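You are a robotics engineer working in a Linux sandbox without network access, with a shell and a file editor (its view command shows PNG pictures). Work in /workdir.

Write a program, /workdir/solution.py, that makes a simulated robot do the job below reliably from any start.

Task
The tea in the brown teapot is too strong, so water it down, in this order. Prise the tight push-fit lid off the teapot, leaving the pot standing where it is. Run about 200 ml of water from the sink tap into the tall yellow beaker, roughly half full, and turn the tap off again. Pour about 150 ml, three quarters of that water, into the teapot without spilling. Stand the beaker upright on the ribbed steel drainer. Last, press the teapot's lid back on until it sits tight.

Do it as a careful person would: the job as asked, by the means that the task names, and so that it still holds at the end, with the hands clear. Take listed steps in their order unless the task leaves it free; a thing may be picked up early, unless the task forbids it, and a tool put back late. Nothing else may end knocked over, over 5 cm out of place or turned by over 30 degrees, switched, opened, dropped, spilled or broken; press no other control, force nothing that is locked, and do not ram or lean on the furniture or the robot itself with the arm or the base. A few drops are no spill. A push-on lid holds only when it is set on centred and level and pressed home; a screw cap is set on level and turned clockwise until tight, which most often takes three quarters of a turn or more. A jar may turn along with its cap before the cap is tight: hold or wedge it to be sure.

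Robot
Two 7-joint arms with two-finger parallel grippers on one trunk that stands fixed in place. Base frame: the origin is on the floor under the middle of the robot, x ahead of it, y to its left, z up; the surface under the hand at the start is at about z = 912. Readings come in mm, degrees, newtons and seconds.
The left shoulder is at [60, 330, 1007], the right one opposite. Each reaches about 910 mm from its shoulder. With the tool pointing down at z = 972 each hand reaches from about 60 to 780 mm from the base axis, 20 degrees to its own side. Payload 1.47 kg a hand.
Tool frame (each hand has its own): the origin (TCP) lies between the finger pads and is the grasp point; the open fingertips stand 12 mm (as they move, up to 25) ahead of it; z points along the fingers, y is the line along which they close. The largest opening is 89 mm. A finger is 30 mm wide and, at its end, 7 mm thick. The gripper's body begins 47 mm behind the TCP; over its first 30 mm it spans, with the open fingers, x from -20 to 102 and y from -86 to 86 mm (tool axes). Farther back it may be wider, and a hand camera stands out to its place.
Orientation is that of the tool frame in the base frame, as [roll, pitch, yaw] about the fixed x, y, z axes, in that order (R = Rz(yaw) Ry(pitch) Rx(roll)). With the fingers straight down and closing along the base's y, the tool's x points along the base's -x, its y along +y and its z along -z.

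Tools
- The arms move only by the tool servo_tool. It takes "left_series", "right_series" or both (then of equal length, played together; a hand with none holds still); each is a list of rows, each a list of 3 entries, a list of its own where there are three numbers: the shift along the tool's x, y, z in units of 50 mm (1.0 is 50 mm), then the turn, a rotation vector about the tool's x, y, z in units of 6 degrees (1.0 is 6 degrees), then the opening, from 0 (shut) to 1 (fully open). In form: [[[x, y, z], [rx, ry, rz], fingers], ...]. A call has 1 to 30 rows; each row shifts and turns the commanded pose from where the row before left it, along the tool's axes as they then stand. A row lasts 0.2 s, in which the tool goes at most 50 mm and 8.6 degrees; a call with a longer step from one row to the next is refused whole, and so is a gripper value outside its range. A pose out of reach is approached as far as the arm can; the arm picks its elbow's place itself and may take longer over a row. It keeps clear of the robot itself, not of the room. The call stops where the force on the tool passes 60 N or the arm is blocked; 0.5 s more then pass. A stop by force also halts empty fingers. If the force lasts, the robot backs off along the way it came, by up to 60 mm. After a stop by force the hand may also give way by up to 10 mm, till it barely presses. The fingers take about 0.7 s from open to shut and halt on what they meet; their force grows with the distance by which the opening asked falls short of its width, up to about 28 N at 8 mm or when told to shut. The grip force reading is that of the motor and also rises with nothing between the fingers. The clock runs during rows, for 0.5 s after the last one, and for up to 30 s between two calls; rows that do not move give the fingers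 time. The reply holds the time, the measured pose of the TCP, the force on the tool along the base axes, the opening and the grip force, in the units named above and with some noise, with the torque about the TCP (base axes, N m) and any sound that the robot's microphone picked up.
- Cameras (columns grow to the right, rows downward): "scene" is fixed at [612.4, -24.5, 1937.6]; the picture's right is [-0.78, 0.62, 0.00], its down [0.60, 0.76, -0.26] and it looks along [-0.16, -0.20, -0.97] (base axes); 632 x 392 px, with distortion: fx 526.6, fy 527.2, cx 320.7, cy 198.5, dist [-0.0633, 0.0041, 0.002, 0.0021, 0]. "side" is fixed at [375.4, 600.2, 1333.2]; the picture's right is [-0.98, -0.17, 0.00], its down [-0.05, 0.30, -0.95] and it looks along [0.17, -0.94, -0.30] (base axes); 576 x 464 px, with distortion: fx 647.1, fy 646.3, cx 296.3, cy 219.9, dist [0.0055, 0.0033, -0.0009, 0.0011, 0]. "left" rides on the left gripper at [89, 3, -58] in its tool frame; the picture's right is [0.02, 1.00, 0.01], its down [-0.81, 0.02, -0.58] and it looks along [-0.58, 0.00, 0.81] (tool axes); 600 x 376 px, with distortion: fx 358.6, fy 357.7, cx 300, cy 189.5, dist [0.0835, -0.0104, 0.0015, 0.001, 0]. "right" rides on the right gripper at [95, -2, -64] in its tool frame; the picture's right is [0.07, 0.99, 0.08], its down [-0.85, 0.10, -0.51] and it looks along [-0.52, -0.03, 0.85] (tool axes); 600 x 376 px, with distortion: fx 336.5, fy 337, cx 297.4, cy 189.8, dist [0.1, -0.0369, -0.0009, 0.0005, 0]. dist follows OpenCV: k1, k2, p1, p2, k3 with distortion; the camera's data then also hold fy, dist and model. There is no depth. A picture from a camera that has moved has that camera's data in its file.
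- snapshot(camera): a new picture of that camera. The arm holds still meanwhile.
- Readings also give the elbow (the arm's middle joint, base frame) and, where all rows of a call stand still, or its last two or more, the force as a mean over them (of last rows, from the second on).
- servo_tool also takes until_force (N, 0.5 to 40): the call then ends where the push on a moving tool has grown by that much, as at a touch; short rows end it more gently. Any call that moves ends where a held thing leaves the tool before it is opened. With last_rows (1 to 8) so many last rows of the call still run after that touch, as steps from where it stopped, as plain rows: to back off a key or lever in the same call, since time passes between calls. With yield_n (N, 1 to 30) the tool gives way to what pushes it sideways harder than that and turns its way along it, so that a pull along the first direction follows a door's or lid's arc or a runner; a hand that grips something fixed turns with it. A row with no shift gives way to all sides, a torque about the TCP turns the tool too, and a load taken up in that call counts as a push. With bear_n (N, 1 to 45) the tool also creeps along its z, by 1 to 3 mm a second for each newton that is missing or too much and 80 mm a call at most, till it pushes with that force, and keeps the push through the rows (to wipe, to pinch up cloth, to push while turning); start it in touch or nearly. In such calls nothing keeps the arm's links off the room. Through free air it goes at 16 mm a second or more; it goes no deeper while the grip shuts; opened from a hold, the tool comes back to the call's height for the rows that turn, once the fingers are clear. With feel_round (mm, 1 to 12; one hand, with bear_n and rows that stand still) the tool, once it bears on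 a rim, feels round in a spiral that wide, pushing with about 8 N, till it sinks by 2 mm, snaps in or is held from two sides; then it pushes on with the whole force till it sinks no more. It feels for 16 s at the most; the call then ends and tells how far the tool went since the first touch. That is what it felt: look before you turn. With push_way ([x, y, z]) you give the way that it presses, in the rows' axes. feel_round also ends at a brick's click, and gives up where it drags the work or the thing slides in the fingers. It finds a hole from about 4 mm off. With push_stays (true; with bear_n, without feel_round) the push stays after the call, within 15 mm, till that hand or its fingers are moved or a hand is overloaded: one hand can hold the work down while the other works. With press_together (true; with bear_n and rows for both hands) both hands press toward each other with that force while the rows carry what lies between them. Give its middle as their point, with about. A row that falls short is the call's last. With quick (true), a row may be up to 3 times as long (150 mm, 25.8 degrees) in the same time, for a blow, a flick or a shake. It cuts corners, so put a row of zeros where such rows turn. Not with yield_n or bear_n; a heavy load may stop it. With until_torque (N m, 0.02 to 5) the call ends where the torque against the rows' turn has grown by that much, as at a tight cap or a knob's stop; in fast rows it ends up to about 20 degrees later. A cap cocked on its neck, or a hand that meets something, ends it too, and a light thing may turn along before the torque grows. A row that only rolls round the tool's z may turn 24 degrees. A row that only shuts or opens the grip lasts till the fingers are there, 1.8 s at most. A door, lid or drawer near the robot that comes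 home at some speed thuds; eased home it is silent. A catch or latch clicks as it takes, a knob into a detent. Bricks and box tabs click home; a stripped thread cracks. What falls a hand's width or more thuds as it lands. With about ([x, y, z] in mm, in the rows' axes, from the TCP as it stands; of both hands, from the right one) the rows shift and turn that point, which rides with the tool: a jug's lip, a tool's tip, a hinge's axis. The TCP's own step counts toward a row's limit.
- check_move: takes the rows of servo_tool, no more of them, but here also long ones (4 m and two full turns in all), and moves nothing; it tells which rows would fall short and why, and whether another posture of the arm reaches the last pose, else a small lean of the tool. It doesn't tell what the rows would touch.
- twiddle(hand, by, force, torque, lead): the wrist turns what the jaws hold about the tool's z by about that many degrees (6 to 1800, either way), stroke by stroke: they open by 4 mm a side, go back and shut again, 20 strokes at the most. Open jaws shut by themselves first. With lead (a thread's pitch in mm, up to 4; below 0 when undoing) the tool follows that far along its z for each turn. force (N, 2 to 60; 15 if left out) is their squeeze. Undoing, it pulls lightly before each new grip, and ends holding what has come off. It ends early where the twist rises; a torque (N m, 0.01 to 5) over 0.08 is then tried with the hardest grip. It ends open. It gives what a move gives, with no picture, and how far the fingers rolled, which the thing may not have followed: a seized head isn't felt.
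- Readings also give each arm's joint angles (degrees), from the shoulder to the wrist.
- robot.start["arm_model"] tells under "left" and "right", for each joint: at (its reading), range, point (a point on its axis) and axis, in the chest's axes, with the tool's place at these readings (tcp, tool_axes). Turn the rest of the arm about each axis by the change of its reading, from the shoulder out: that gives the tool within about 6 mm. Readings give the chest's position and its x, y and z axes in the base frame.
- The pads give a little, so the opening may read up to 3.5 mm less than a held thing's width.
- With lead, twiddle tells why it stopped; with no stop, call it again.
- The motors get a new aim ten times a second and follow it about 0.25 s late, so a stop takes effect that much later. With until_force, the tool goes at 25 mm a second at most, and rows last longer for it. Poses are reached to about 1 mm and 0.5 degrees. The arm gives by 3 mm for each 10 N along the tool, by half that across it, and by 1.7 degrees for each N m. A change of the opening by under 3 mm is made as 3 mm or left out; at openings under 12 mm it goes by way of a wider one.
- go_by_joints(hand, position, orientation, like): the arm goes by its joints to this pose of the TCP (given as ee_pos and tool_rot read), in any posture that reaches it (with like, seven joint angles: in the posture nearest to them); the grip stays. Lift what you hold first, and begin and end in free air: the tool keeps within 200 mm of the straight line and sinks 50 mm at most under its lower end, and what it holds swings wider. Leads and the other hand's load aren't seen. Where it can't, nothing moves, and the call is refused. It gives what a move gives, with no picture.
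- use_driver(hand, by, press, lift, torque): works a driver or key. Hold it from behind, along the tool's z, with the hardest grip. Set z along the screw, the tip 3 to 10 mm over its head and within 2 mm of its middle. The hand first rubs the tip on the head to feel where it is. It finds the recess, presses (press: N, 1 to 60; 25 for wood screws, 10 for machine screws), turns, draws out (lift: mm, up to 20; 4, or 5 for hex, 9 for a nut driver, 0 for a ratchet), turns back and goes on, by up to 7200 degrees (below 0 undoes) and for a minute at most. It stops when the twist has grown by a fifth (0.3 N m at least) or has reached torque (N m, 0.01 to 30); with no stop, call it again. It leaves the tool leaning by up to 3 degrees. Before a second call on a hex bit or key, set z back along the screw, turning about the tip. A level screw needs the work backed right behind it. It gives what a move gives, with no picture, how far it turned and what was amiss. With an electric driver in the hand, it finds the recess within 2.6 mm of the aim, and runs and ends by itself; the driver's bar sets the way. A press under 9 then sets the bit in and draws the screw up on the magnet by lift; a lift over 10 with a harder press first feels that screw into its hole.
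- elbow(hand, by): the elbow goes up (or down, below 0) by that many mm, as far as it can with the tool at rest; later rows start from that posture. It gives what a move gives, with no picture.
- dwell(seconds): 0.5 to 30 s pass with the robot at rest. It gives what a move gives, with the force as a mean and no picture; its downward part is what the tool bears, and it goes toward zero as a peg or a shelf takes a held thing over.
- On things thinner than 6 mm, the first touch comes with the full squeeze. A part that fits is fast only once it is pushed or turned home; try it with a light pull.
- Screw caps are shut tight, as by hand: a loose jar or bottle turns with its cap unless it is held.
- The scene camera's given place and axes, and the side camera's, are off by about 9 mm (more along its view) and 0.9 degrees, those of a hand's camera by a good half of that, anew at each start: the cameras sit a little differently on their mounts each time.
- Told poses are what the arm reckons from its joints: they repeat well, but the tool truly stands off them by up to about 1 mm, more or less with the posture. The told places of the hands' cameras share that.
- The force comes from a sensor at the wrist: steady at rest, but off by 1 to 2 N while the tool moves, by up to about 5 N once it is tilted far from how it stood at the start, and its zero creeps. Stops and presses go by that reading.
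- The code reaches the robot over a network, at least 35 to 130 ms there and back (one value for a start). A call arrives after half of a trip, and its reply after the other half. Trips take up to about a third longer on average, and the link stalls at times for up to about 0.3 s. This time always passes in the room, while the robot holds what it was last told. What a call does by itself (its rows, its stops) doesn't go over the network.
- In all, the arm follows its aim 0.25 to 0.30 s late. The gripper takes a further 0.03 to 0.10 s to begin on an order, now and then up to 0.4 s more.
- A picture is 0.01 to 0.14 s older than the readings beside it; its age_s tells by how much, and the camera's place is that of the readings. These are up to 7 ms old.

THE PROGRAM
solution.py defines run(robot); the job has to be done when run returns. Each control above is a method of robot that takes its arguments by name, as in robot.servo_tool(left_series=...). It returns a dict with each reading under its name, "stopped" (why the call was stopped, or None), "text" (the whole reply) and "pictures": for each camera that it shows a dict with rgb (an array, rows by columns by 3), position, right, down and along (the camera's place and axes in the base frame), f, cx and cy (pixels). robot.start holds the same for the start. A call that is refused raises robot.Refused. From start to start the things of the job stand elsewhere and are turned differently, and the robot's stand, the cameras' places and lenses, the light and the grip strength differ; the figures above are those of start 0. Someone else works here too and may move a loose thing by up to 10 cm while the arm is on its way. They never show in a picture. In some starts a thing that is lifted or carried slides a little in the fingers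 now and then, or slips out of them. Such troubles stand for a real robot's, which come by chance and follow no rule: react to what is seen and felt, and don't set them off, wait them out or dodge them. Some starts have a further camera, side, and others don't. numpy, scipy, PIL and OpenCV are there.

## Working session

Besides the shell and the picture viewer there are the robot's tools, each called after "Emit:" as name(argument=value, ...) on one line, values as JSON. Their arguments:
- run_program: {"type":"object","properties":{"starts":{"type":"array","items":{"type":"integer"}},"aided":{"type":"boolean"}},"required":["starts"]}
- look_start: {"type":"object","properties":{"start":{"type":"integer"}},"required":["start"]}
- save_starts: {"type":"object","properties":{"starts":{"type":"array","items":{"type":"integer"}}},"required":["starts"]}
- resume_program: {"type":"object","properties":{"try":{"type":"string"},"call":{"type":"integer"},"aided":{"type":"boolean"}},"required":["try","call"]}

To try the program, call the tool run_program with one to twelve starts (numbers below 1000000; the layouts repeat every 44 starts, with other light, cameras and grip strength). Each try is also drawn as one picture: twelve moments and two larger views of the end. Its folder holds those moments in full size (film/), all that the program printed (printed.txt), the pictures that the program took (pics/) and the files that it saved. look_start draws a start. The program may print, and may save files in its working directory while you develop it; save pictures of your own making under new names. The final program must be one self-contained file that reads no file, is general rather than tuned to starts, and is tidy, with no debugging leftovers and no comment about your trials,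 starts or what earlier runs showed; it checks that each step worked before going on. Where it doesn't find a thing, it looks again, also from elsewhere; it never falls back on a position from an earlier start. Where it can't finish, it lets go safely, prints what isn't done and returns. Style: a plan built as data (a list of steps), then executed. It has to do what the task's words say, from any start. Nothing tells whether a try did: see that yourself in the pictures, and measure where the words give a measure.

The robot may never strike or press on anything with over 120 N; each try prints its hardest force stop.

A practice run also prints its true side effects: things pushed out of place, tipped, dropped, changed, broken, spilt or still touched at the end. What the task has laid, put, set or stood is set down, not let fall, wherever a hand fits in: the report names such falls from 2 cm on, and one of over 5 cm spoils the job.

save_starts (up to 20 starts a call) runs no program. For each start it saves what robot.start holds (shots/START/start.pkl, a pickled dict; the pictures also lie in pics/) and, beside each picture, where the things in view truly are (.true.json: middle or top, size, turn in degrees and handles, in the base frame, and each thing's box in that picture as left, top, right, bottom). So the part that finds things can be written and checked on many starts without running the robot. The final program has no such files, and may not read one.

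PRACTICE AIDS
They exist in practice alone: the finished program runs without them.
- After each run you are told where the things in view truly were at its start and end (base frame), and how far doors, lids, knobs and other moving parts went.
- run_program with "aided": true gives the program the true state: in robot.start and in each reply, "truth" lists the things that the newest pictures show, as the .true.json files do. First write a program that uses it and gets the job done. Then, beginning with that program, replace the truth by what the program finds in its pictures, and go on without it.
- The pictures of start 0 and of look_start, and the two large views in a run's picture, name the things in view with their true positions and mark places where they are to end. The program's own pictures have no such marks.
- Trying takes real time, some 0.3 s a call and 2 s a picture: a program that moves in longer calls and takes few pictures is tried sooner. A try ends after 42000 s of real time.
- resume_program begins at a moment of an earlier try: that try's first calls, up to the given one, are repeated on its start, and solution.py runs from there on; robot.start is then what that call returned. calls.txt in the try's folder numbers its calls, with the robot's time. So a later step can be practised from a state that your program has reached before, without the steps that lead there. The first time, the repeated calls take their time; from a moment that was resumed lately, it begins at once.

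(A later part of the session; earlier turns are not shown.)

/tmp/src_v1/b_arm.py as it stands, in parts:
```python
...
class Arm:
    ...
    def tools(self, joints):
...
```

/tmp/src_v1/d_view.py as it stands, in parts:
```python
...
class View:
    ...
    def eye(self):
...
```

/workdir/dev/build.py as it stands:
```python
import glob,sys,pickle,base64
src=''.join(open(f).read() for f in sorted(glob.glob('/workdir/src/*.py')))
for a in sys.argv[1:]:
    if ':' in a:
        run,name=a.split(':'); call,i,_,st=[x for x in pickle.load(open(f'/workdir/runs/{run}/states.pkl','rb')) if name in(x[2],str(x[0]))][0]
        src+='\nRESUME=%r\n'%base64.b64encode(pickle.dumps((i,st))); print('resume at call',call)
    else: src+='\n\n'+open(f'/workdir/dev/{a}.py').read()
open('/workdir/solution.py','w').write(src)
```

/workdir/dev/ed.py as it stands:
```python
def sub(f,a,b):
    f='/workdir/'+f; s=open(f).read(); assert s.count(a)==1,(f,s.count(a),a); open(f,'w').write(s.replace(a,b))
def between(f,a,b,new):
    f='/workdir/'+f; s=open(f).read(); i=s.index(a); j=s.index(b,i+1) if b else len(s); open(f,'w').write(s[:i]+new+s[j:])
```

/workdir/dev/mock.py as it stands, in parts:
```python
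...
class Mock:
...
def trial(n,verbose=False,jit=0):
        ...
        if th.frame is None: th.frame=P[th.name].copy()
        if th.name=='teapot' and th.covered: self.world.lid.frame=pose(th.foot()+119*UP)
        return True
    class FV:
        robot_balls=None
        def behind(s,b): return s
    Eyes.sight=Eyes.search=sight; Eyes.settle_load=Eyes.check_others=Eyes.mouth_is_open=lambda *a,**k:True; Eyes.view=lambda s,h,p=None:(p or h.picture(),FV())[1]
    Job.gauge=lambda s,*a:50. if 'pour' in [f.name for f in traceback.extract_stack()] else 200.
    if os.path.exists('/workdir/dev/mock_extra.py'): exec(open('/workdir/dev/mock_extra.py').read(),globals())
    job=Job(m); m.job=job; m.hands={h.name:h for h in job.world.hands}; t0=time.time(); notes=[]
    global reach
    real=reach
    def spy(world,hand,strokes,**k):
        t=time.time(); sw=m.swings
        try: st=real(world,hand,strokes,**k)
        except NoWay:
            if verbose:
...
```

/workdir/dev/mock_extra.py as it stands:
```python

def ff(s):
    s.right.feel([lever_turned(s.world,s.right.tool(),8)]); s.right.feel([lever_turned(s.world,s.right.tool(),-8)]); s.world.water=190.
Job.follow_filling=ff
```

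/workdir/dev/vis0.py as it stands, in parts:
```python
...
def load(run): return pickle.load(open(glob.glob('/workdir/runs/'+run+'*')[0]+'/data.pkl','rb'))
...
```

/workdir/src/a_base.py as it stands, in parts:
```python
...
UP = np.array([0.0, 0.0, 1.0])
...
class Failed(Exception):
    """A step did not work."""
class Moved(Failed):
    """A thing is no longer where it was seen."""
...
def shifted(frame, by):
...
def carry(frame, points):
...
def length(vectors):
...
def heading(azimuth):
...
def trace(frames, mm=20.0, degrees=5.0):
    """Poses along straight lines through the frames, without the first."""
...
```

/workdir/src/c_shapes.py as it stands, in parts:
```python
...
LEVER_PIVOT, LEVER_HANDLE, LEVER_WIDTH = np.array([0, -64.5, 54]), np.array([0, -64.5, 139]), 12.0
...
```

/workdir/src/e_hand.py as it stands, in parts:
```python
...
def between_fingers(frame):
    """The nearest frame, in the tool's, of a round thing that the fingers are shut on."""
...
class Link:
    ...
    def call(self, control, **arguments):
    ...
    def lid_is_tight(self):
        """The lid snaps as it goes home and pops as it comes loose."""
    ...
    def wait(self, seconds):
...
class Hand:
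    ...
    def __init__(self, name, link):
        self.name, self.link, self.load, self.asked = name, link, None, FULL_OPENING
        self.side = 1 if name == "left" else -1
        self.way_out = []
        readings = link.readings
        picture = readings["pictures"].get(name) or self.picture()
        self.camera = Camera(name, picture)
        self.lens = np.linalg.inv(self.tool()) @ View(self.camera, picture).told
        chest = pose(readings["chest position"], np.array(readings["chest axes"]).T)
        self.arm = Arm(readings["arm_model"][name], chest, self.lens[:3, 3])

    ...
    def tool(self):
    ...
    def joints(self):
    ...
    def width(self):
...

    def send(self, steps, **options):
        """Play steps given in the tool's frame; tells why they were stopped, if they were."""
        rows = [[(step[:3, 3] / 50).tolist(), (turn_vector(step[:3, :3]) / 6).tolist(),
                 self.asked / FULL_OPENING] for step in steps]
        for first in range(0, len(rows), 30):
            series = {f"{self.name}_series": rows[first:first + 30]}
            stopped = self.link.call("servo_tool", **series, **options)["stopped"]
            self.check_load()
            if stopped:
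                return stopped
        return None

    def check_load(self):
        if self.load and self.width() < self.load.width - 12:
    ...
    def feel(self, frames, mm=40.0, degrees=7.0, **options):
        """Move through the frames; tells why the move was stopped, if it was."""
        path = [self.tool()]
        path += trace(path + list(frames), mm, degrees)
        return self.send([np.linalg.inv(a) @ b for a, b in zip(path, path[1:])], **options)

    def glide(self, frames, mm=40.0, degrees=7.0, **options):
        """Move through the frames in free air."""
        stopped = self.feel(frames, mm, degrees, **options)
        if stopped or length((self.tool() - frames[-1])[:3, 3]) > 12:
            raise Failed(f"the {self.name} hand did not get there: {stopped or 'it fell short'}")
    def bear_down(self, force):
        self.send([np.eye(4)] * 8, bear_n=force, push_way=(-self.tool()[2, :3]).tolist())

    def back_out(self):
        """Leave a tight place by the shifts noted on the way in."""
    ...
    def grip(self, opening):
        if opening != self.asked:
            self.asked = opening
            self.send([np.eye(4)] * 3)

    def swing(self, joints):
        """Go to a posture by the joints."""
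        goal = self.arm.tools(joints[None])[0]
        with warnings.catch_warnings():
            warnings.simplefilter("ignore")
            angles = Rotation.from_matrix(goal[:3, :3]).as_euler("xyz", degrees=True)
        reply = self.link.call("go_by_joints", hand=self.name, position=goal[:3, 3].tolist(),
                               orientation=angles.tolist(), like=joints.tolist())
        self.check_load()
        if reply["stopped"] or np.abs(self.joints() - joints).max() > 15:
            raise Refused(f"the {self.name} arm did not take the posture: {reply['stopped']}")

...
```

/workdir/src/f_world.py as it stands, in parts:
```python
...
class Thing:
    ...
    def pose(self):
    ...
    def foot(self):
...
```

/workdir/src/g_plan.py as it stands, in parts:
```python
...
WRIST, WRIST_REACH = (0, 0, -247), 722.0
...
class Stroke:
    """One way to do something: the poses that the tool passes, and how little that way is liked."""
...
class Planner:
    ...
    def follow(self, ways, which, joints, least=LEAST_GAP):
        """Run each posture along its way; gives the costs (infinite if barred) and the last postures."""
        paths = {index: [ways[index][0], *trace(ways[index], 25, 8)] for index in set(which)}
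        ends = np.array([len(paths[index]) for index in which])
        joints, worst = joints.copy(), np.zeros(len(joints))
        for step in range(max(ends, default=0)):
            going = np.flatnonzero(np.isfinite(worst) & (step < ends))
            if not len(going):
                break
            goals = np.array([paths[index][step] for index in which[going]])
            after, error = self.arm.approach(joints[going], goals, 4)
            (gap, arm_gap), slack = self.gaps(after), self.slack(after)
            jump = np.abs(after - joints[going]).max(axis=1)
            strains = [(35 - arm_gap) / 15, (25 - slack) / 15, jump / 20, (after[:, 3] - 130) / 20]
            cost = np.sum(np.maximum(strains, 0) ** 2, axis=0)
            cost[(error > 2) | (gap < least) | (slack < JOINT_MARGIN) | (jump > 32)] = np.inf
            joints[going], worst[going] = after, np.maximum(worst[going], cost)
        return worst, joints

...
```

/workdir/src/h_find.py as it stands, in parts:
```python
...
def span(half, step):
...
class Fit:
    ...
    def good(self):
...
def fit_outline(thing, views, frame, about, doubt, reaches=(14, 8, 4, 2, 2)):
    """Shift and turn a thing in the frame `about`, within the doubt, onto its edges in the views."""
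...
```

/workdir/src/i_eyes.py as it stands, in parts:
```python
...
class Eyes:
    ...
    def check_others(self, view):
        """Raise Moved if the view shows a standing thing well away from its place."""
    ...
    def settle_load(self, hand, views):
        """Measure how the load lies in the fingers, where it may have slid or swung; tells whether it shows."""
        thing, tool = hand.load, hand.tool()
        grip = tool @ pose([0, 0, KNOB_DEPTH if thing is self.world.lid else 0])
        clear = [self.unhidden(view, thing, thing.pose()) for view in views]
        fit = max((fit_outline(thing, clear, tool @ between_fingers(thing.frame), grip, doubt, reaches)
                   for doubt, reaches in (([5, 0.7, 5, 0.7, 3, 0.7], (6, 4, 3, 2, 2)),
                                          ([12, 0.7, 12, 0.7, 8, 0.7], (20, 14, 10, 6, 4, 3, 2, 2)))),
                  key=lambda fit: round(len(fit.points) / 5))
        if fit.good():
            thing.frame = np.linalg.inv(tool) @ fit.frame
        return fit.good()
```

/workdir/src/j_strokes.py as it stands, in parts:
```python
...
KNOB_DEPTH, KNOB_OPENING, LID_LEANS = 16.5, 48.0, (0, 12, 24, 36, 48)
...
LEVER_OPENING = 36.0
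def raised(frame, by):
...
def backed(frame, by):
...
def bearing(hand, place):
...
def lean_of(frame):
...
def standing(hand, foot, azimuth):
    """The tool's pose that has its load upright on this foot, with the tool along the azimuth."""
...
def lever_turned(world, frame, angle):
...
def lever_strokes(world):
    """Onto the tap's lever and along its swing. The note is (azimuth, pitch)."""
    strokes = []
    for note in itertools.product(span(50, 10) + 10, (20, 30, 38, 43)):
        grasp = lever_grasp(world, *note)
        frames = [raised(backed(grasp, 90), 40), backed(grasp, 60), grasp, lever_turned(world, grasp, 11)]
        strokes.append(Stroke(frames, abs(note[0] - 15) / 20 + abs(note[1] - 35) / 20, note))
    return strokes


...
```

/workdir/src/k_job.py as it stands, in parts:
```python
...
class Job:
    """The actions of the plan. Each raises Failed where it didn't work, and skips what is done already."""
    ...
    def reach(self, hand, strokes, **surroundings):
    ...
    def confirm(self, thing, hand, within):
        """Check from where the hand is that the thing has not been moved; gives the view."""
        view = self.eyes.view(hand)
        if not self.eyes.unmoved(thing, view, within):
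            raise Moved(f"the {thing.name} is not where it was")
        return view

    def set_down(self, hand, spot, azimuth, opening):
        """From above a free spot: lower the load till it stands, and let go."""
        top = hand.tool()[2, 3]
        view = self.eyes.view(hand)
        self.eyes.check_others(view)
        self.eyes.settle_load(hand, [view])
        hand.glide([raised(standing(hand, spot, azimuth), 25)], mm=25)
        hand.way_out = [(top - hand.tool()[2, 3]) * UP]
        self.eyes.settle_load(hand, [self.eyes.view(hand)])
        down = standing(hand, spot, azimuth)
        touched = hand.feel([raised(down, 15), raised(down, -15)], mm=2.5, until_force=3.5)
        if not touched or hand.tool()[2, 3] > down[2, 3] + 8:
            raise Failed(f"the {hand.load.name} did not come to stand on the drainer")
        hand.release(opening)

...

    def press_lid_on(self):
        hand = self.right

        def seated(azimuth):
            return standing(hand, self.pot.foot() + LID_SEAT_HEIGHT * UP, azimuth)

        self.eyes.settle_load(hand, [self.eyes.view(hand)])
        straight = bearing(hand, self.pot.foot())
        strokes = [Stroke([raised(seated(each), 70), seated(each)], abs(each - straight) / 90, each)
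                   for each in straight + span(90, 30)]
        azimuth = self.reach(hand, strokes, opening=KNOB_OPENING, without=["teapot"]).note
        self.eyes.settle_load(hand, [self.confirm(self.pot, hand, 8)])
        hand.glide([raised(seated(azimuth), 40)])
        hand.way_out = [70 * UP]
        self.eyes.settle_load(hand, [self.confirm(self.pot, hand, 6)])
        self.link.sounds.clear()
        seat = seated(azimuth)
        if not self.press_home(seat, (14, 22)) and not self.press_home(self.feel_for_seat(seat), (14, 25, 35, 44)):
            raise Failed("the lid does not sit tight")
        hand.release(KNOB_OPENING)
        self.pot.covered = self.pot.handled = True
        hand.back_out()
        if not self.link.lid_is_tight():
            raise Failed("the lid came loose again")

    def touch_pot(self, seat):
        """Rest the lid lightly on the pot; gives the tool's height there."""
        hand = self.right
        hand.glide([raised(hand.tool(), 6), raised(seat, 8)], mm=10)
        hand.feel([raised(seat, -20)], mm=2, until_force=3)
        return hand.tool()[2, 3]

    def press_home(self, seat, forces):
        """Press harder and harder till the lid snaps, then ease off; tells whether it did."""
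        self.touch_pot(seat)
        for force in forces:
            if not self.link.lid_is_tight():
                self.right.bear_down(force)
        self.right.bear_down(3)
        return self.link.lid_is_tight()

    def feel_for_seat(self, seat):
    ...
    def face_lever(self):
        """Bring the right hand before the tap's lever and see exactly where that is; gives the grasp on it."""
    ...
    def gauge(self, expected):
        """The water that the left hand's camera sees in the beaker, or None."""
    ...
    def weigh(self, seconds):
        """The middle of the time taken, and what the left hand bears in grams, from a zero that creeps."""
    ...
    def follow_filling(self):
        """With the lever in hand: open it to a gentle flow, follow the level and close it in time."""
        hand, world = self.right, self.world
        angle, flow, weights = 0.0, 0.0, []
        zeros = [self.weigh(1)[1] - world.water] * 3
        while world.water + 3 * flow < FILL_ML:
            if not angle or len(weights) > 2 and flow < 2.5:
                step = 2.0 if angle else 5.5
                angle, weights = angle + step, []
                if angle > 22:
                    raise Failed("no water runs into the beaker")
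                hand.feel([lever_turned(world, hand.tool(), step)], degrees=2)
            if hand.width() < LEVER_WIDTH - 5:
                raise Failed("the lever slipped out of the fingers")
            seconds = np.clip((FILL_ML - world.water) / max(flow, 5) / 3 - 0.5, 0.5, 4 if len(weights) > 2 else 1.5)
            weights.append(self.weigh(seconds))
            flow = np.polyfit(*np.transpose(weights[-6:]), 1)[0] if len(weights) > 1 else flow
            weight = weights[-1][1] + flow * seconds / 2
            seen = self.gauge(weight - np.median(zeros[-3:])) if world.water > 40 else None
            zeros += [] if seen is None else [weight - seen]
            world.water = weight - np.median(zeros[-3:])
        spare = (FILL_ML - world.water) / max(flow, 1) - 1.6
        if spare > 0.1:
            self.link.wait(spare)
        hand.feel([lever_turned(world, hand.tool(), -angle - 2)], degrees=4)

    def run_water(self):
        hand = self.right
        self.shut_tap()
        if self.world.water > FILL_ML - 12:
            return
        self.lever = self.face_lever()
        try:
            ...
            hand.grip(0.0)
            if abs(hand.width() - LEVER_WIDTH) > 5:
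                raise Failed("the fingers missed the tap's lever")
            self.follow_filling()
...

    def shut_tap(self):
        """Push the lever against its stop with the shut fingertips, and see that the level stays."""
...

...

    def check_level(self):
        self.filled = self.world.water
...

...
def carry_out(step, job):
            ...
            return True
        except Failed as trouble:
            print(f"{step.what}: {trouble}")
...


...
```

```bash
cd /workdir && (timeout 570 python dev/mock.py "range(0,44,2)" > /tmp/m0.txt 2>&1 & timeout 570 python dev/mock.py "range(1,44,2)" > /tmp/m1.txt 2>&1; wait); sort -n /tmp/m0.txt /tmp/m1.txt | cut -c1-60
```

```text
0 ok t164 c82 p36 sw0 wet0 cpu5 approach_be[-90,15]0.5 face_
1 ok t166 c83 p36 sw2 wet0 cpu5 approach_be[-60,15]0.5 face_
2 ok t164 c82 p36 sw0 wet0 cpu6 approach_be[-90,15]0.5 face_
3 ok t168 c83 p36 sw2 wet0 cpu6 lay_lid_dow[39]2.6 approach_
4 ok t175 c86 p36 sw7 wet0 cpu5 approach_be[-90,15]0.6 face_
5 ok t177 c87 p36 sw9 wet0 cpu6 approach_be[-45,15]2.2 face_
6 ok t171 c85 p36 sw6 wet0 cpu6 approach_be[-30,15]0.5 face_
7 ok t169 c84 p36 sw5 wet0 cpu5 approach_be[-60,15]0.4 face_
8 ok t171 c84 p36 sw4 wet0 cpu6 approach_be[-105,15]0.5 face
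9 ok t174 c84 p36 sw4 wet0 cpu5 approach_be[-105,15]0.5 face
10 ok t170 c82 p36 sw0 wet0 cpu6 approach_be[-105,15]0.5 fac
11 ok t167 c83 p36 sw3 wet0 cpu6 approach_be[-45,15]0.5 face
12 ok t175 c84 p36 sw6 wet0 cpu6 approach_be[-30,15]1.5 face
13 ok t163 c82 p36 sw0 wet0 cpu5 approach_be[-60,15]0.5 face
14 ok t177 c86 p36 sw6 wet0 cpu6 approach_be[-90,15]0.5 face
15 ok t177 c86 p36 sw7 wet0 cpu5 approach_be[-15,15]1.1 face
16 ok t168 c85 p36 sw6 wet0 cpu6 approach_be[-15,15]0.4 face
17 ok t167 c83 p36 sw2 wet0 cpu5 approach_be[-90,15]0.5 face
18 ok t171 c83 p36 sw2 wet0 cpu5 approach_be[-105,15]0.5 fac
19 ok t173 c84 p36 sw4 wet0 cpu6 approach_be[-90,15]0.6 face
20 ok t173 c83 p36 sw2 wet0 cpu5 approach_be[-90,15]0.5 face
21 ok t169 c82 p36 sw0 wet0 cpu5 approach_be[-75,15]0.5 face
22 ok t167 c82 p36 sw0 wet0 cpu5 approach_be[-90,15]0.5 face
23 ok t173 c86 p36 sw7 wet0 cpu6 approach_be[-60,15]0.4 face
24 ok t173 c84 p36 sw4 wet0 cpu6 approach_be[-105,15]0.5 fac
25 ok t169 c82 p36 sw2 wet0 cpu6 approach_be[-15,15]0.4 face
26 ok t168 c82 p36 sw2 wet0 cpu6 approach_be[-90,15]3.2 face
27 ok t165 c82 p36 sw1 wet0 cpu5 approach_be[-75,15]0.5 face
28 ok t170 c84 p36 sw4 wet0 cpu5 approach_be[-90,15]0.5 face
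29 ok t182 c85 p36 sw7 wet0 cpu7 approach_be[-90,15]2.5 face
30 ok t169 c83 p36 sw2 wet0 cpu5 approach_be[-90,15]0.5 face
31 ok t166 c83 p36 sw2 wet0 cpu4 approach_be[-75,15]0.5 face
32 ok t170 c84 p36 sw4 wet0 cpu6 approach_be[-90,15]0.5 face
33 ok t179 c89 p36 sw11 wet0 cpu6 approach_be[-60,15]0.5 fac
34 ok t173 c83 p36 sw2 wet0 cpu5 approach_be[-90,15]0.7 face
35 ok t168 c83 p36 sw2 wet0 cpu6 approach_be[-45,15]0.5 face
36 ok t178 c87 p36 sw7 wet0 cpu6 approach_be[-45,15]3.8 face
37 ok t173 c84 p36 sw4 wet0 cpu6 approach_be[-105,15]0.5 fac
38 ok t172 c85 p36 sw6 wet0 cpu6 approach_be[-15,15]0.5 face
39 ok t169 c83 p36 sw2 wet0 cpu6 approach_be[-105,15]0.5 fac
40 ok t172 c84 p36 sw6 wet0 cpu6 approach_be[-90,15]0.5 face
41 ok t166 c82 p36 sw1 wet0 cpu5 approach_be[-75,15]0.6 face
42 ok t176 c88 p36 sw12 wet0 cpu5 approach_be[0,15]0.3 face_
43 ok t166 c83 p36 sw2 wet0 cpu5 approach_be[-75,15]0.5 face
```

```bash
cd /workdir && ls runs | tr '\n' ' '; cat dev/events.py; python dev/events.py 028 | cut -c1-220
```

```text
004_start0 005_start0 006_start0 006_start2 007_start2 008_start2 009_start2 010_start2 011_start2 012_start2 013_start2 014_start0 015_start2 016_start2 017_start2 018_start2 019_start46 020_start46 021_start46 022_start46 023_start1 023_start17 023_start3 023_start36 023_start39 023_start5 024_start17 025_start17 026_start17 027_start17 028_start10 028_start11 028_start12 028_start13 028_start3 028_start36 028_start39 028_start4 028_start6 028_start7 028_start8 028_start9 029_start36 import sys,glob,pickle,numpy as np
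from scipy.spatial.transform import Rotation as R
for d in sorted(glob.glob(f'/workdir/runs/{sys.argv[1]}_*'),key=lambda d:int(d.split('start')[1])):
    try: log=pickle.load(open(d+'/log.pkl','rb'))
    except OSError: continue
    out=[]; last={}; inh={}
    for i,(n,k,r,w) in enumerate(log):
        if isinstance(r,str) or n=='snapshot': continue
        T={t['name']:t for t in r.get('truth') or []}
        for nm in('teapot','teapot lid','yellow beaker'):
            if nm not in T: continue
            c=np.array(T[nm]['centre']); held=None; W=25 if 'lid' in nm else 70
            for h in('left','right'):
                if nm!='teapot' and abs(r[h+'_grip_width']-W)<8 and np.linalg.norm(c-r[h+'_ee_pos'])<70: held=h
            if held:
                l=R.from_euler('xyz',r[held+'_tool_rot'],degrees=True).inv().apply(c-r[held+'_ee_pos'])
                if nm in inh and np.linalg.norm(l-inh[nm])>2.5: out.append(f'{i}:{w[-1]}:{nm.split()[-1]} slid{(l-inh[nm]).round().astype(int).tolist()}t{T[nm].get("tilt")}w{r[held+"_grip_width"]:.0f}')
                inh[nm]=l; last.pop(nm,None)
            else:
                if nm in last and np.linalg.norm(c-last[nm])>2.9 and not('lid' in nm and c[2]>1000): out.append(f'{i}:{w[-1]}:{nm.split()[-1]} moved{(c-last[nm]).astype(int).tolist()}')
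                last[nm]=c; inh.pop(nm,None)
    print(d.split('_')[-1],*out)
start3
start4 24:grasp_knob:teapot moved[0, 5, 0] 123:set_down:beaker slid[5, 1, 0]t1w66 151:press_lid_on:teapot moved[-4, 8, 0]
start6
start7
start8
start9 41:pick_beaker_up:beaker moved[84, -19, 1] 97:reach:beaker moved[-4, 17, 1] 98:reach:beaker moved[0, 7, 0] 99:reach:beaker moved[-2, -10, -1] 100:reach:beaker moved[-12, -2, 1] 101:reach:beaker moved[-1, -7, -1] 1
start10 101:pour:beaker slid[4, 1, 0]t1w67
start11 23:grasp_knob:teapot moved[1, -3, 0]
start12
start13
start36 66:pick_beaker_up:beaker slid[6, 0, -2]t1w66 124:pour:beaker slid[1, -2, 0]t1w66
start39 48:hold_under_tap:beaker slid[7, 0, -2]t1w66
```

```bash
cd /workdir && cat > /tmp/e.py <<'EOF'
from ed import *
# 1 aimed pose
sub('src/e_hand.py','''        self.way_out = []
        readings''','''        self.way_out, self.aimed = [], None
        readings''')
sub('src/e_hand.py','''            stopped = self.link.call("servo_tool", **series, **options)["stopped"]
            self.check_load()
            if stopped:
                return stopped
        return None
''','''            stopped = self.link.call("servo_tool", **series, **options)["stopped"]
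            self.check_load()
            if stopped:
                return stopped
        self.aimed = aimed
        return None
''')
sub('src/e_hand.py','''    def send(self, steps, **options):
        """Play steps given in the tool's frame; tells why they were stopped, if they were."""
''','''    def send(self, steps, aimed, **options):
        """Play steps in the tool's frame that end at the aimed pose; tells why they were stopped, if they were."""
        self.aimed = None
''')
sub('src/e_hand.py','''        """Move through the frames; tells why the move was stopped, if it was."""
        path = [self.tool()]
        path += trace(path + list(frames), mm, degrees)
        return self.send([np.linalg.inv(a) @ b for a, b in zip(path, path[1:])], **options)
''','''        """Move through the frames; tells why the move was stopped, if it was.

        Rows count from the pose last aimed at, which a tool under load lags behind.
        """
        lagging = self.aimed is not None and length((self.aimed - self.tool())[:3, 3]) > 1.5
        path = [self.aimed if lagging else self.tool()]
        path += trace(path + list(frames), mm, degrees)
        return self.send([np.linalg.inv(a) @ b for a, b in zip(path, path[1:])], path[-1], **options)
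''')
sub('src/e_hand.py','self.send([np.eye(4)] * 8, bear_n','self.send([np.eye(4)] * 8, None, bear_n')
sub('src/e_hand.py','self.send([np.eye(4)] * 3)','self.send([np.eye(4)] * 3, self.aimed)')
sub('src/e_hand.py','''        goal = self.arm.tools(joints[None])[0]
''','''        goal, self.aimed = self.arm.tools(joints[None])[0], None
''')
# 5 load gap
sub('src/g_plan.py','strains = [(35 - arm_gap) / 15, (25','strains = [(35 - arm_gap) / 15, (20 - gap) / 10, (25')
# 3 lid in hand
between('src/i_eyes.py','        fit = max((fit_outline(thing, clear, tool @ between_fingers','        if fit.good():\n            thing.frame','''        square = tool @ between_fingers(thing.frame)
        fits = [fit_outline(thing, clear, square, grip, [5, 0.7, 5, 0.7, 3, 0.7], (6, 4, 3, 2, 2)),
                fit_outline(thing, clear, square, grip, [12, 0.7, 12, 0.7, 8, 0.7], (20, 14, 10, 6, 4, 3, 2, 2))]
        fit = max(fits, key=lambda fit: round(len(fit.points) / 5))
        if thing is self.world.lid:
            rolled = fit_outline(thing, clear, thing.pose(), grip, [5, 2, 5, 10, 10, 10], (14, 10, 6, 4, 3, 2, 2))
            fit = rolled if len(rolled.points) > 1.3 * len(fit.points) else fit
''')
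sub('src/k_job.py','''    def set_down(self, hand, spot, azimuth, opening):''','''    def confirm_load(self, hand):
        """Measure how the load lies in the fingers and check that the way planned still suits it; gives the view."""
        view, before = self.eyes.view(hand), hand.load.frame
        self.eyes.settle_load(hand, [view])
        change = np.linalg.inv(before) @ hand.load.frame
        if length(change[:3, 3]) > 10 or lean_of(change) > 6:
            raise Moved(f"the {hand.load.name} slid in the fingers")
        return view

    def set_down(self, hand, spot, azimuth, opening):''')
sub('src/k_job.py','''        view = self.eyes.view(hand)
        self.eyes.check_others(view)
        self.eyes.settle_load(hand, [view])
''','''        self.eyes.check_others(self.confirm_load(hand))
''')
sub('src/k_job.py','''        self.eyes.settle_load(hand, [self.eyes.view(hand)])
        down = standing(hand, spot, azimuth)
''','''        self.confirm_load(hand)
        down = standing(hand, spot, azimuth)
''')
between('src/k_job.py','''        self.eyes.settle_load(hand, [self.eyes.view(hand)])
        straight =''','        self.link.sounds.clear()','''        straight, strokes = bearing(hand, self.pot.foot()), []
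        for azimuth, side in itertools.product(straight + span(90, 30), (90, -90, 140, -140)):
            above = raised(seated(azimuth), 70)
            beside = shifted(above, 130 * heading(azimuth + side))
            cost = abs(azimuth - straight) / 90 + length((beside - hand.tool())[:3, 3]) / 300 + abs(side) / 100
            strokes.append(Stroke([beside, above, seated(azimuth)], cost, azimuth))
        azimuth = self.reach(hand, strokes, opening=KNOB_OPENING, without=["teapot"]).note
        self.confirm_load(hand)
        hand.glide([raised(seated(azimuth), 70)])
        self.confirm(self.pot, hand, 8)
        hand.glide([raised(seated(azimuth), 40)])
        hand.way_out = [70 * UP]
        self.confirm(self.pot, hand, 6)
''')
sub('src/k_job.py','''    def press_lid_on(self):
''','''    def press_lid_on(self):
        """The lid is measured beside the pot, since above it the two blend."""
''')
# 4
sub('src/k_job.py','''        hand.glide([raised(hand.tool(), 6), raised(seat, 8)], mm=10)
        hand.feel([raised(seat, -20)], mm=2, until_force=3)
''','''        if not self.link.lid_is_tight():
            hand.glide([raised(hand.tool(), 6), raised(seat, 8)], mm=10)
            hand.feel([raised(seat, -20)], mm=2, until_force=3)
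''')
sub('src/k_job.py','''            if not self.link.lid_is_tight():
                self.right.bear_down(force)
''','''            self.right.bear_down(force)
            if self.link.lid_is_tight():
                break
''')
# 2 tap
sub('src/k_job.py','''                step = 2.0 if angle else 5.5
                angle, weights = angle + step, []
                if angle > 22:
                    raise Failed("no water runs into the beaker")
                hand.feel([lever_turned(world, hand.tool(), step)], degrees=2)
            if hand.width() < LEVER_WIDTH - 5:
''','''                angle, weights = max(angle + 2, 5.5), []
                if angle > 22:
                    raise Failed("no water runs into the beaker")
                hand.feel([lever_turned(world, self.lever, angle)], degrees=2)
            if not self.holds_lever():
''')
sub('src/k_job.py','''        hand.feel([lever_turned(world, hand.tool(), -angle - 2)], degrees=4)
''','')
sub('src/k_job.py','open it to a gentle flow, follow the level and close it in time.','open it to a gentle flow and follow the level till it is time to close it.')
sub('src/k_job.py','''            if abs(hand.width() - LEVER_WIDTH) > 5:
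''','''            if not self.holds_lever():
''')
between('src/k_job.py','    def shut_tap(self):','    def check_level','''    def holds_lever(self):
        return self.right.asked == 0 and abs(self.right.width() - LEVER_WIDTH) < 5

    def turn_lever_home(self):
        """With the lever in hand: aim farther and farther past its stop, till it gives no more, and let go."""
        hand, wallward = self.right, self.world.sink[:3, 0]
        for angle in range(2, 14, 2):
            before = hand.tool()
            stopped = hand.feel([lever_turned(self.world, self.lever, -angle)], degrees=4)
            advance, beyond = ((hand.tool() - frame)[:3, 3] @ wallward for frame in (before, self.lever))
            if stopped or length(hand.force()) > 42 or advance < 1.3 and beyond > -0.5:
                break
        hand.feel([hand.tool()])
        hand.grip(LEVER_OPENING)

    def push_lever_home(self, force):
        """Push the lever against its stop with the shut fingertips."""
        hand, wallward = self.right, self.world.sink[:3, 0]
        if not hand.way_out:
            self.lever = self.face_lever()
        hand.grip(LEVER_OPENING)
        ready = shifted(backed(self.lever, 20), -40 * wallward)
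        hand.feel([ready])
        hand.grip(0.0)
        hand.feel([shifted(ready, 70 * wallward)], until_force=force)
        hand.feel([ready])

    def shut_tap(self):
        """Bring the lever against its stop, and see that the level stays."""
        if self.lever is None:
            return
        for force in (30, 36, 40):
            if self.holds_lever():
                self.turn_lever_home()
            else:
                self.push_lever_home(force)
            if self.level_stays():
                self.lever = None
                self.right.back_out()
                return
        raise Failed("the tap still runs")

    def level_stays(self):
        if self.left.load is not self.beaker:
            return True
        weight, level = self.weigh(1)[1], self.gauge(self.world.water + 20)
        self.link.wait(10)
        gain, later = self.weigh(1)[1] - weight, self.gauge(self.world.water + 20)
        if self.world.water < 40 or level is None or later is None:
            return gain < 10
        self.world.water = later
        return later - level < 1.5

''')
EOF
PYTHONPATH=dev python /tmp/e.py && grep -n "gauge" runs/028_*/trace.txt | awk -F: '{print $1, $3}' | python -c "
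import sys,collections
d=collections.defaultdict(list)
for l in sys.stdin:
    p=l.split(); d[p[0]].append(p[6])
for k,v in d.items(): print(k,v[-5:])"
```

```text
runs/028_start10/trace.txt ['167.9', '181.3', '201.4', '201.4', '59.1']
runs/028_start11/trace.txt ['191.8', '196.3', '215.1', '216.8', '68.7']
runs/028_start12/trace.txt ['194.3', '221.0', '221.0', '74.4', '55.5']
runs/028_start13/trace.txt ['172.0', '183.0', '196.8', '196.8', '52.5']
runs/028_start3/trace.txt ['177.7', '198.3', '198.3', '62.8', '43.9']
runs/028_start36/trace.txt ['166.6', '175.9', '193.7', '193.7', '37.3']
runs/028_start39/trace.txt ['168.6', '182.7', '200.7', '200.8', '59.0']
runs/028_start4/trace.txt ['187.5', '192.6', '192.6', '61.7', '35.6']
runs/028_start6/trace.txt ['182.9', '202.3', '202.3', '61.9', '48.9']
runs/028_start7/trace.txt ['192.0', '199.2', '199.1', '59.8', '43.9']
runs/028_start9/trace.txt ['144.6', '167.8', '181.2', '199.2', '199.1']
```

```bash
cd /workdir && cat > /tmp/e.py <<'EOF'
from ed import *
sub('src/k_job.py','        except Failed as trouble:','        except (Failed, ValueError, cv2.error) as trouble:')
EOF
PYTHONPATH=dev python /tmp/e.py; python -c "import numpy as np; print(np.__version__, issubclass(np.linalg.LinAlgError, ValueError))"; (timeout 570 python dev/mock.py "range(0,44,2)" > /tmp/m0.txt 2>&1 & timeout 570 python dev/mock.py "range(1,44,2)" > /tmp/m1.txt 2>&1; wait); cat /tmp/m0.txt /tmp/m1.txt | awk '{print $2}' | sort | uniq -c; grep -v " ok " /tmp/m0.txt /tmp/m1.txt | cut -c1-200; sort -n /tmp/m0.txt /tmp/m1.txt | awk '{printf "%s/%s ", $6,$8}'; grep -o "press_lid_o[^ ]*" /tmp/m0.txt /tmp/m1.txt | cut -d: -f2 | tr '\n' ' '
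```

```text
2.3.5 True
      6 FAIL
     38 ok
/tmp/m0.txt:4 FAIL run_water ['shut_tap', 'back_out']: the right hand did not get there: it fell short t100 c50 p19 sw7 wet0 cpu3 approach_be[-90,15]0.6 face_lever[10,38]1.1
/tmp/m0.txt:6 FAIL run_water ['shut_tap', 'back_out']: the right hand did not get there: it fell short t99 c51 p19 sw6 wet0 cpu3 approach_be[-30,15]0.5 face_lever[10,38]1.2
/tmp/m1.txt:5 FAIL run_water ['shut_tap', 'back_out']: the right hand did not get there: it fell short t95 c48 p19 sw4 wet0 cpu4 approach_be[-45,15]2.8 face_lever[20,30]1.2
/tmp/m1.txt:9 FAIL run_water ['shut_tap', 'back_out']: the right hand did not get there: it fell short t98 c49 p19 sw4 wet0 cpu3 approach_be[-105,15]0.5 face_lever[10,38]1.6
/tmp/m1.txt:15 FAIL run_water ['shut_tap', 'back_out']: the right hand did not get there: it fell short t101 c51 p19 sw7 wet0 cpu3 approach_be[-15,15]1.1 face_lever[10,38]1.1
/tmp/m1.txt:27 FAIL run_water ['shut_tap', 'back_out']: the right hand did not get there: it fell short t92 c48 p19 sw1 wet0 cpu3 approach_be[-75,15]0.5 face_lever[10,38]1.1
sw0/cpu6 sw2/cpu6 sw0/cpu6 sw2/cpu7 the/hand the/hand the/hand sw7/cpu6 sw4/cpu6 the/hand sw0/cpu6 sw6/cpu7 sw6/cpu7 sw0/cpu6 sw6/cpu7 the/hand sw6/cpu7 sw5/cpu6 sw2/cpu6 sw4/cpu7 sw2/cpu6 sw0/cpu5 sw0/cpu5 sw7/cpu7 sw4/cpu7 sw4/cpu6 sw1/cpu7 the/hand sw3/cpu6 sw7/cpu7 sw2/cpu5 sw2/cpu5 sw9/cpu7 sw4/cpu6 sw2/cpu6 sw2/cpu6 sw8/cpu7 sw4/cpu6 sw3/cpu7 sw3/cpu6 sw6/cpu7 sw0/cpu6 sw12/cpu6 sw2/cpu6 
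```

```bash
cd /workdir && cat > /tmp/e.py <<'EOF'
from ed import *
sub('src/j_strokes.py','''        frames = [raised(backed(grasp, 90), 40), backed(grasp, 60), grasp, lever_turned(world, grasp, 11)]
''','''        frames = [raised(backed(grasp, 90), 40), backed(grasp, 60), grasp,
                  lever_turned(world, grasp, 11), lever_turned(world, grasp, -7)]
''')
sub('dev/mock.py',"    if os.path.exists","    Job.turn_lever_home=lambda s:(s.right.feel([s.lever]),s.right.grip(36.))\n    if os.path.exists")
EOF
PYTHONPATH=dev python /tmp/e.py; cat > dev/mockall.sh <<'EOF'
cd /workdir; A=${1:-0}; B=${2:-44}
(timeout 570 python dev/mock.py "range($A,$B,2)" > /tmp/m0.txt 2>&1 & timeout 570 python dev/mock.py "range($A+1,$B,2)" > /tmp/m1.txt 2>&1; wait); cat /tmp/m0.txt /tmp/m1.txt | awk '{print $2}' | sort | uniq -c; grep -v " ok " /tmp/m0.txt /tmp/m1.txt | cut -c1-200
EOF
bash dev/mockall.sh; sort -n /tmp/m0.txt /tmp/m1.txt | grep -o "face_lever[^ ]*" | cut -c11- | tr '\n' ' '
```

```text
      3 FAIL
     41 ok
/tmp/m1.txt:17 FAIL run_water ['face_lever', 'reach', 'spy']: the right hand has no free way t62 c31 p18 sw3 wet0 cpu2 approach_be[-90,15]0.5
/tmp/m1.txt:39 FAIL run_water ['face_lever', 'reach', 'spy']: the right hand has no free way t64 c31 p18 sw2 wet0 cpu3 approach_be[-105,15]0.5
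/tmp/m1.txt:43 FAIL run_water ['face_lever', 'reach', 'spy']: the right hand has no free way t62 c31 p18 sw2 wet0 cpu2 approach_be[-75,15]0.5
[40,30]6.8 [10,30]2.8 [10,20]2.3 [10,20]2.3 [10,30]3.2 [20,30]6.0 [10,30]3.7 [10,20]2.3 [0,30]4.5 [10,30]3.4 [10,20]2.3 [10,20]2.5 [10,30]3.6 [10,30]3.3 [10,20]2.1 [10,20]2.2 [30,30]5.1 ', [10,30]3.7 [10,30]3.6 [10,30]4.4 [10,20]3.1 [10,20]2.9 [20,20]1.9 [0,30]4.8 [10,20]3.3 [40,20]1.4 [10,30]2.9 [20,20]1.7 [20,20]1.5 [10,20]2.7 [30,30]3.8 [10,20]2.2 [10,20]3.1 [30,30]3.1 [0,20]4.3 [10,20]2.4 [10,30]3.3 [10,30]5.4 ', [10,30]3.0 [40,30]6.3 [20,30]4.4 ', 
```

```bash
cd /workdir && cat > /tmp/t.py <<'EOF'
import sys,glob,pickle,numpy as np
np.set_printoptions(precision=0,suppress=True,linewidth=250)
for d in sorted(glob.glob(f'/workdir/runs/02[38]_*'),key=lambda d:int(d.split('start')[1])):
    log=pickle.load(open(d+'/log.pkl','rb'))
    for i,(n,k,r,w) in enumerate(log):
        if not isinstance(r,str) and w[-1:]==['run_water']:
            print(d.split('_')[-1],np.array(r['right_joint angles']),np.array(r['right_ee_pos']),np.array(r['right_tool_rot'])); break
    for i,(n,k,r,w) in enumerate(log):
        if not isinstance(r,str) and 'reach' in (r.get('text') or '') and n=='servo_tool': print('    ',i,w[-1],r['stopped'], [l for l in r['text'].split('\n') if 'reach' in l])
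print(np.array(log[0][2]['arm_model']['right']['range']).T)
EOF
python /tmp/t.py | cut -c1-330
```

```text
start1 [ 41.  39. -31.  78.   7.  17.  16.] [ 819.  -93. 1050.] [-180.  -52.    3.]
start3 [-117.  -60.  113.   68.   73.   33.  -25.] [ 800.    3. 1045.] [180. -52.  17.]
     71 shut_tap None ["right hand out of reach, approached as far as the arm can: row 1 (row 1: the arm can't take that pose from this posture; short by 0.0 mm and 3.0 degrees)"]
start4 [ 22.  46.   6.  60. -31.  26.  33.] [ 818.   20. 1053.] [-180.  -52.   13.]
start5 [ 28.  59. -18.  38.  31.  33. -19.] [ 866.  -12. 1055.] [-180.  -52.   27.]
start6 [ 30.  43.  -8.  64. -13.  22.  23.] [ 812.   15. 1060.] [180. -52.  14.]
     75 shut_tap None ["right hand out of reach, approached as far as the arm can: row 1 (row 1: the arm can't take that pose from this posture; short by 0.0 mm and 3.0 degrees)"]
start7 [ 26.  38. -10.  75.  -7.  17.  17.] [ 826.  -80. 1059.] [-180.  -52.   10.]
start9 [ 35.  49. -24.  60.  11.  22.   9.] [ 849.  -43. 1048.] [180. -52.  10.]
     80 shut_tap None ["right hand out of reach, approached as far as the arm can: row 1 (row 1: the arm can't take that pose from this posture; short by 0.0 mm and 3.0 degrees)"]
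start10 [ 30.  26. -15.  90.  60.  27. -68.] [ 757.  -86. 1046.] [180. -52.  41.]
start11 [ 52.  35. -43.  86.  60.  21. -42.] [ 783.  -90. 1059.] [-180.  -52.   21.]
start12 [ 29.  31. -13.  84. -15.  14.  25.] [ 796.  -80. 1058.] [180. -52.   8.]
start13 [ 26.  37.  -8.  76. -22.  17.  33.] [ 813.  -58. 1045.] [-180.  -52.    7.]
start17 [  4.  31.  11.  82. -29.  22.  29.] [ 814. -177. 1047.] [-180.  -47.    3.]
start36 [ 16.  25.  -4.  93. -26.  12.  32.] [ 789. -166. 1059.] [-180.  -52.    3.]
start39 [ 20.  21.  -6.  93.  59.  32. -74.] [ 739. -103. 1057.] [-180.  -52.   46.]
[[-175. -116. -175.   -3. -175.  -95. -175.]
 [ 175.  118.  175.  181.  175.  178.  175.]]
```

```bash
cd /workdir && cat > /tmp/e.py <<'EOF'
from ed import *
sub('src/j_strokes.py','''        frames = [raised(backed(grasp, 90), 40), backed(grasp, 60), grasp,
                  lever_turned(world, grasp, 11), lever_turned(world, grasp, -7)]
''','''        frames = [raised(backed(grasp, 90), 40), backed(grasp, 60), grasp, lever_turned(world, grasp, 11)]
''')
EOF
PYTHONPATH=dev python /tmp/e.py; cat > dev/mock_extra.py <<'EOF'
def _t(s):
    for a in (0,2,4,6,8,10,12):
        T=lever_turned(s.world,s.lever,-a); s.right.aimed=None; s.right.feel([T]); print(a,s.right.joints(),round(length((T-s.right.tool())[:3,3]),1), round(length(carry(T,WRIST)-s.right.arm.shoulder)))
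    s.right.aimed=None; s.right.feel([s.lever]),s.right.grip(36.)
Job.turn_lever_home=_t
EOF
python dev/mock.py "[4,5]" | cut -c1-150; rm dev/mock_extra.py
```

```text
0 [ 19.1  48.8  12.3  55.6 -36.4  28.2  34. ] 0.0 681
2 [ 19.   51.1  14.1  50.9 -34.4  32.4  30.8] 0.0 691
4 [ 19.3  54.   15.6  44.8 -32.4  37.1  27.7] 0.0 700
6 [ 20.4  58.4  16.7  36.  -30.5  43.   24.2] 0.0 710
8 [ 23.4  59.7   6.4  32.  -17.4  45.7  19.7] 11.0 720
10 [ 24.9  63.    3.8  25.1 -12.7  50.8  16.7] 12.5 730
12 [26.  62.5 -1.4 25.1 -6.  52.8 14.7] 21.1 740
4 FAIL run_water []: no water runs into the beaker t167 c88 p19 sw7 wet0 cpu3 approach_be[-90,15]0.6 face_lever[10,38]1.1
0 [  0.6  61.3  42.9  50.2 -52.1  20.   16.7] 0.0 676
2 [  1.8  63.1  44.7  46.  -50.   24.3  13.3] 0.0 685
4 [  3.8  65.2  46.2  40.4 -47.9  28.9   9.8] 0.0 694
6 [  7.5  68.5  47.3  31.4 -45.6  34.7   5.4] 0.0 703
8 [ 13.5  69.2  31.4  23.4 -25.2  37.9  -1.5] 5.8 713
10 [17.2 57.8  8.7 40.9  2.4 31.4 -8.7] 19.3 722
12 [16.8 57.4  8.9 40.9  1.8 33.9 -7.7] 27.5 732
5 FAIL run_water []: no water runs into the beaker t163 c86 p19 sw4 wet0 cpu3 approach_be[-45,15]2.8 face_lever[20,30]1.2
```

```bash
cd /workdir && cat > /tmp/e.py <<'EOF'
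from ed import *
sub('src/k_job.py','''        for angle in range(2, 14, 2):
            before = hand.tool()
            stopped = hand.feel([lever_turned(self.world, self.lever, -angle)], degrees=4)
''','''        for past in range(3, 21, 3):
            before = hand.tool()
            stopped = hand.feel([shifted(self.lever, past * wallward)], degrees=4)
''')
sub('dev/mock.py',"    Job.turn_lever_home=lambda s:(s.right.feel([s.lever]),s.right.grip(36.))\n","")
EOF
PYTHONPATH=dev python /tmp/e.py; bash dev/mockall.sh
```

```text
     44 FAIL
/tmp/m0.txt:0 FAIL run_water []: no water runs into the beaker t158 c83 p19 sw0 wet0 cpu3 approach_be[-90,15]0.5 face_lever[50,30]0.8
/tmp/m0.txt:2 FAIL run_water []: no water runs into the beaker t157 c83 p19 sw0 wet0 cpu3 approach_be[-90,15]0.5 face_lever[10,38]2.2
/tmp/m0.txt:4 FAIL run_water []: no water runs into the beaker t166 c87 p19 sw7 wet0 cpu3 approach_be[-90,15]0.6 face_lever[10,38]1.1
/tmp/m0.txt:6 FAIL run_water []: no water runs into the beaker t165 c86 p19 sw6 wet0 cpu3 approach_be[-30,15]0.5 face_lever[10,38]1.2
/tmp/m0.txt:8 FAIL run_water []: no water runs into the beaker t163 c85 p19 sw4 wet0 cpu3 approach_be[-105,15]0.5 face_lever[10,38]2.2
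/tmp/m0.txt:10 FAIL run_water []: no water runs into the beaker t162 c83 p19 sw0 wet0 cpu3 approach_be[-105,15]0.5 face_lever[40,38]1.1
/tmp/m0.txt:12 FAIL run_water []: no water runs into the beaker t167 c85 p19 sw6 wet0 cpu3 approach_be[-30,15]1.6 face_lever[10,38]1.3
/tmp/m0.txt:14 FAIL run_water []: no water runs into the beaker t168 c87 p19 sw6 wet0 cpu3 approach_be[-90,15]0.5 face_lever[10,38]2.6
/tmp/m0.txt:16 FAIL run_water []: no water runs into the beaker t161 c84 p19 sw3 wet0 cpu3 approach_be[-15,15]0.4 face_lever[40,38]1.2
/tmp/m0.txt:18 FAIL run_water []: no water runs into the beaker t162 c84 p19 sw2 wet0 cpu2 approach_be[-105,15]0.5 face_lever[10,38]1.4
/tmp/m0.txt:20 FAIL run_water []: no water runs into the beaker t159 c83 p19 sw0 wet0 cpu3 approach_be[-90,15]0.5 face_lever[10,38]4.1
/tmp/m0.txt:22 FAIL run_water []: no water runs into the beaker t159 c83 p19 sw0 wet0 cpu3 approach_be[-90,15]0.5 face_lever[20,38]1.4
/tmp/m0.txt:24 FAIL run_water []: no water runs into the beaker t165 c85 p19 sw4 wet0 cpu3 approach_be[-105,15]0.5 face_lever[20,38]2.0
/tmp/m0.txt:26 FAIL run_water []: no water runs into the beaker t158 c83 p19 sw1 wet0 cpu3 approach_be[-90,21]3.6 face_lever[30,38]1.2
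/tmp/m0.txt:28 FAIL run_water []: no water runs into the beaker t161 c84 p19 sw3 wet0 cpu3 approach_be[-90,15]0.5 face_lever[10,38]2.0
/tmp/m0.txt:30 FAIL run_water []: no water runs into the beaker t162 c84 p19 sw2 wet0 cpu3 approach_be[-90,15]0.5 face_lever[10,38]1.2
/tmp/m0.txt:32 FAIL run_water []: no water runs into the beaker t165 c85 p19 sw4 wet0 cpu3 approach_be[-90,15]0.5 face_lever[20,38]1.4
/tmp/m0.txt:34 FAIL run_water []: no water runs into the beaker t164 c84 p19 sw2 wet0 cpu3 approach_be[-90,15]0.7 face_lever[10,38]1.7
/tmp/m0.txt:36 FAIL run_water []: no water runs into the beaker t174 c88 p19 sw8 wet0 cpu3 approach_be[-45,15]5.2 face_lever[10,38]1.1
/tmp/m0.txt:38 FAIL run_water []: no water runs into the beaker t161 c84 p19 sw3 wet0 cpu3 approach_be[-15,15]0.5 face_lever[10,38]1.9
/tmp/m0.txt:40 FAIL run_water []: no water runs into the beaker t164 c85 p19 sw6 wet0 cpu4 approach_be[-90,15]0.5 face_lever[10,38]1.0
/tmp/m0.txt:42 FAIL run_water []: no water runs into the beaker t170 c89 p19 sw12 wet0 cpu3 approach_be[0,15]0.3 face_lever[10,38]1.1
/tmp/m1.txt:1 FAIL run_water []: no water runs into the beaker t160 c84 p19 sw2 wet0 cpu2 approach_be[-60,15]0.5 face_lever[10,38]1.2
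/tmp/m1.txt:3 FAIL run_water []: no water runs into the beaker t161 c84 p19 sw2 wet0 cpu3 lay_lid_dow[39]3.5 approach_be[-75,15]0.5 face_lever[20,38]1.4
/tmp/m1.txt:5 FAIL run_water []: no water runs into the beaker t162 c85 p19 sw4 wet0 cpu3 approach_be[-45,15]2.8 face_lever[20,30]1.2
/tmp/m1.txt:7 FAIL run_water []: no water runs into the beaker t161 c84 p19 sw3 wet0 cpu3 approach_be[-60,15]0.4 face_lever[10,38]1.0
/tmp/m1.txt:9 FAIL run_water []: no water runs into the beaker t165 c85 p19 sw4 wet0 cpu3 approach_be[-105,15]0.5 face_lever[10,38]1.6
/tmp/m1.txt:11 FAIL run_water []: no water runs into the beaker t163 c84 p19 sw3 wet0 cpu3 approach_be[-45,15]0.5 face_lever[20,38]1.9
/tmp/m1.txt:13 FAIL run_water []: no water runs into the beaker t158 c83 p19 sw0 wet0 cpu2 approach_be[-60,15]0.5 face_lever[10,38]1.1
/tmp/m1.txt:15 FAIL run_water []: no water runs into the beaker t168 c87 p19 sw7 wet0 cpu3 approach_be[-15,15]1.1 face_lever[10,38]1.1
/tmp/m1.txt:17 FAIL run_water []: no water runs into the beaker t159 c84 p19 sw3 wet0 cpu3 approach_be[-90,15]0.5 face_lever[10,43]4.2
/tmp/m1.txt:19 FAIL run_water []: no water runs into the beaker t165 c85 p19 sw4 wet0 cpu3 approach_be[-90,15]0.6 face_lever[10,38]1.1
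/tmp/m1.txt:21 FAIL run_water []: no water runs into the beaker t160 c83 p19 sw0 wet0 cpu2 approach_be[-75,15]0.5 face_lever[10,38]1.5
/tmp/m1.txt:23 FAIL run_water []: no water runs into the beaker t163 c85 p19 sw4 wet0 cpu3 approach_be[-60,15]0.4 face_lever[10,38]1.0
/tmp/m1.txt:25 FAIL run_water []: no water runs into the beaker t160 c83 p19 sw2 wet0 cpu3 approach_be[-15,15]0.4 face_lever[10,38]1.7
/tmp/m1.txt:27 FAIL run_water []: no water runs into the beaker t157 c83 p19 sw1 wet0 cpu3 approach_be[-75,15]0.5 face_lever[10,38]1.1
/tmp/m1.txt:29 FAIL run_water []: no water runs into the beaker t174 c87 p19 sw7 wet0 cpu3 approach_be[-90,21]1.0 face_lever[10,38]1.4
/tmp/m1.txt:31 FAIL run_water []: no water runs into the beaker t160 c84 p19 sw2 wet0 cpu2 approach_be[-75,15]0.5 face_lever[10,38]1.4
/tmp/m1.txt:33 FAIL run_water []: no water runs into the beaker t163 c85 p19 sw4 wet0 cpu3 approach_be[-60,15]0.5 face_lever[10,38]1.7
/tmp/m1.txt:35 FAIL run_water []: no water runs into the beaker t160 c84 p19 sw2 wet0 cpu3 approach_be[-45,15]0.5 face_lever[10,38]2.1
/tmp/m1.txt:37 FAIL run_water []: no water runs into the beaker t165 c85 p19 sw4 wet0 cpu3 approach_be[-105,15]0.5 face_lever[10,38]1.0
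/tmp/m1.txt:39 FAIL run_water []: no water runs into the beaker t160 c84 p19 sw2 wet0 cpu3 approach_be[-105,15]0.5 face_lever[50,38]2.7
/tmp/m1.txt:41 FAIL run_water []: no water runs into the beaker t159 c83 p19 sw0 wet0 cpu3 approach_be[-75,15]0.6 face_lever[40,38]2.1
/tmp/m1.txt:43 FAIL run_water []: no water runs into the beaker t159 c84 p19 sw2 wet0 cpu3 approach_be[-75,15]0.5 face_lever[0,38]3.0
```

```bash
cd /workdir && cat > dev/mock_extra.py <<'EOF'
Job.follow_filling=lambda s:setattr(s.world,'water',200.)
EOF
sed -i 's/| cut -c1-200/| head -8 | cut -c1-200/' dev/mockall.sh; bash dev/mockall.sh; python dev/build.py debug
```

```text
     44 ok
```

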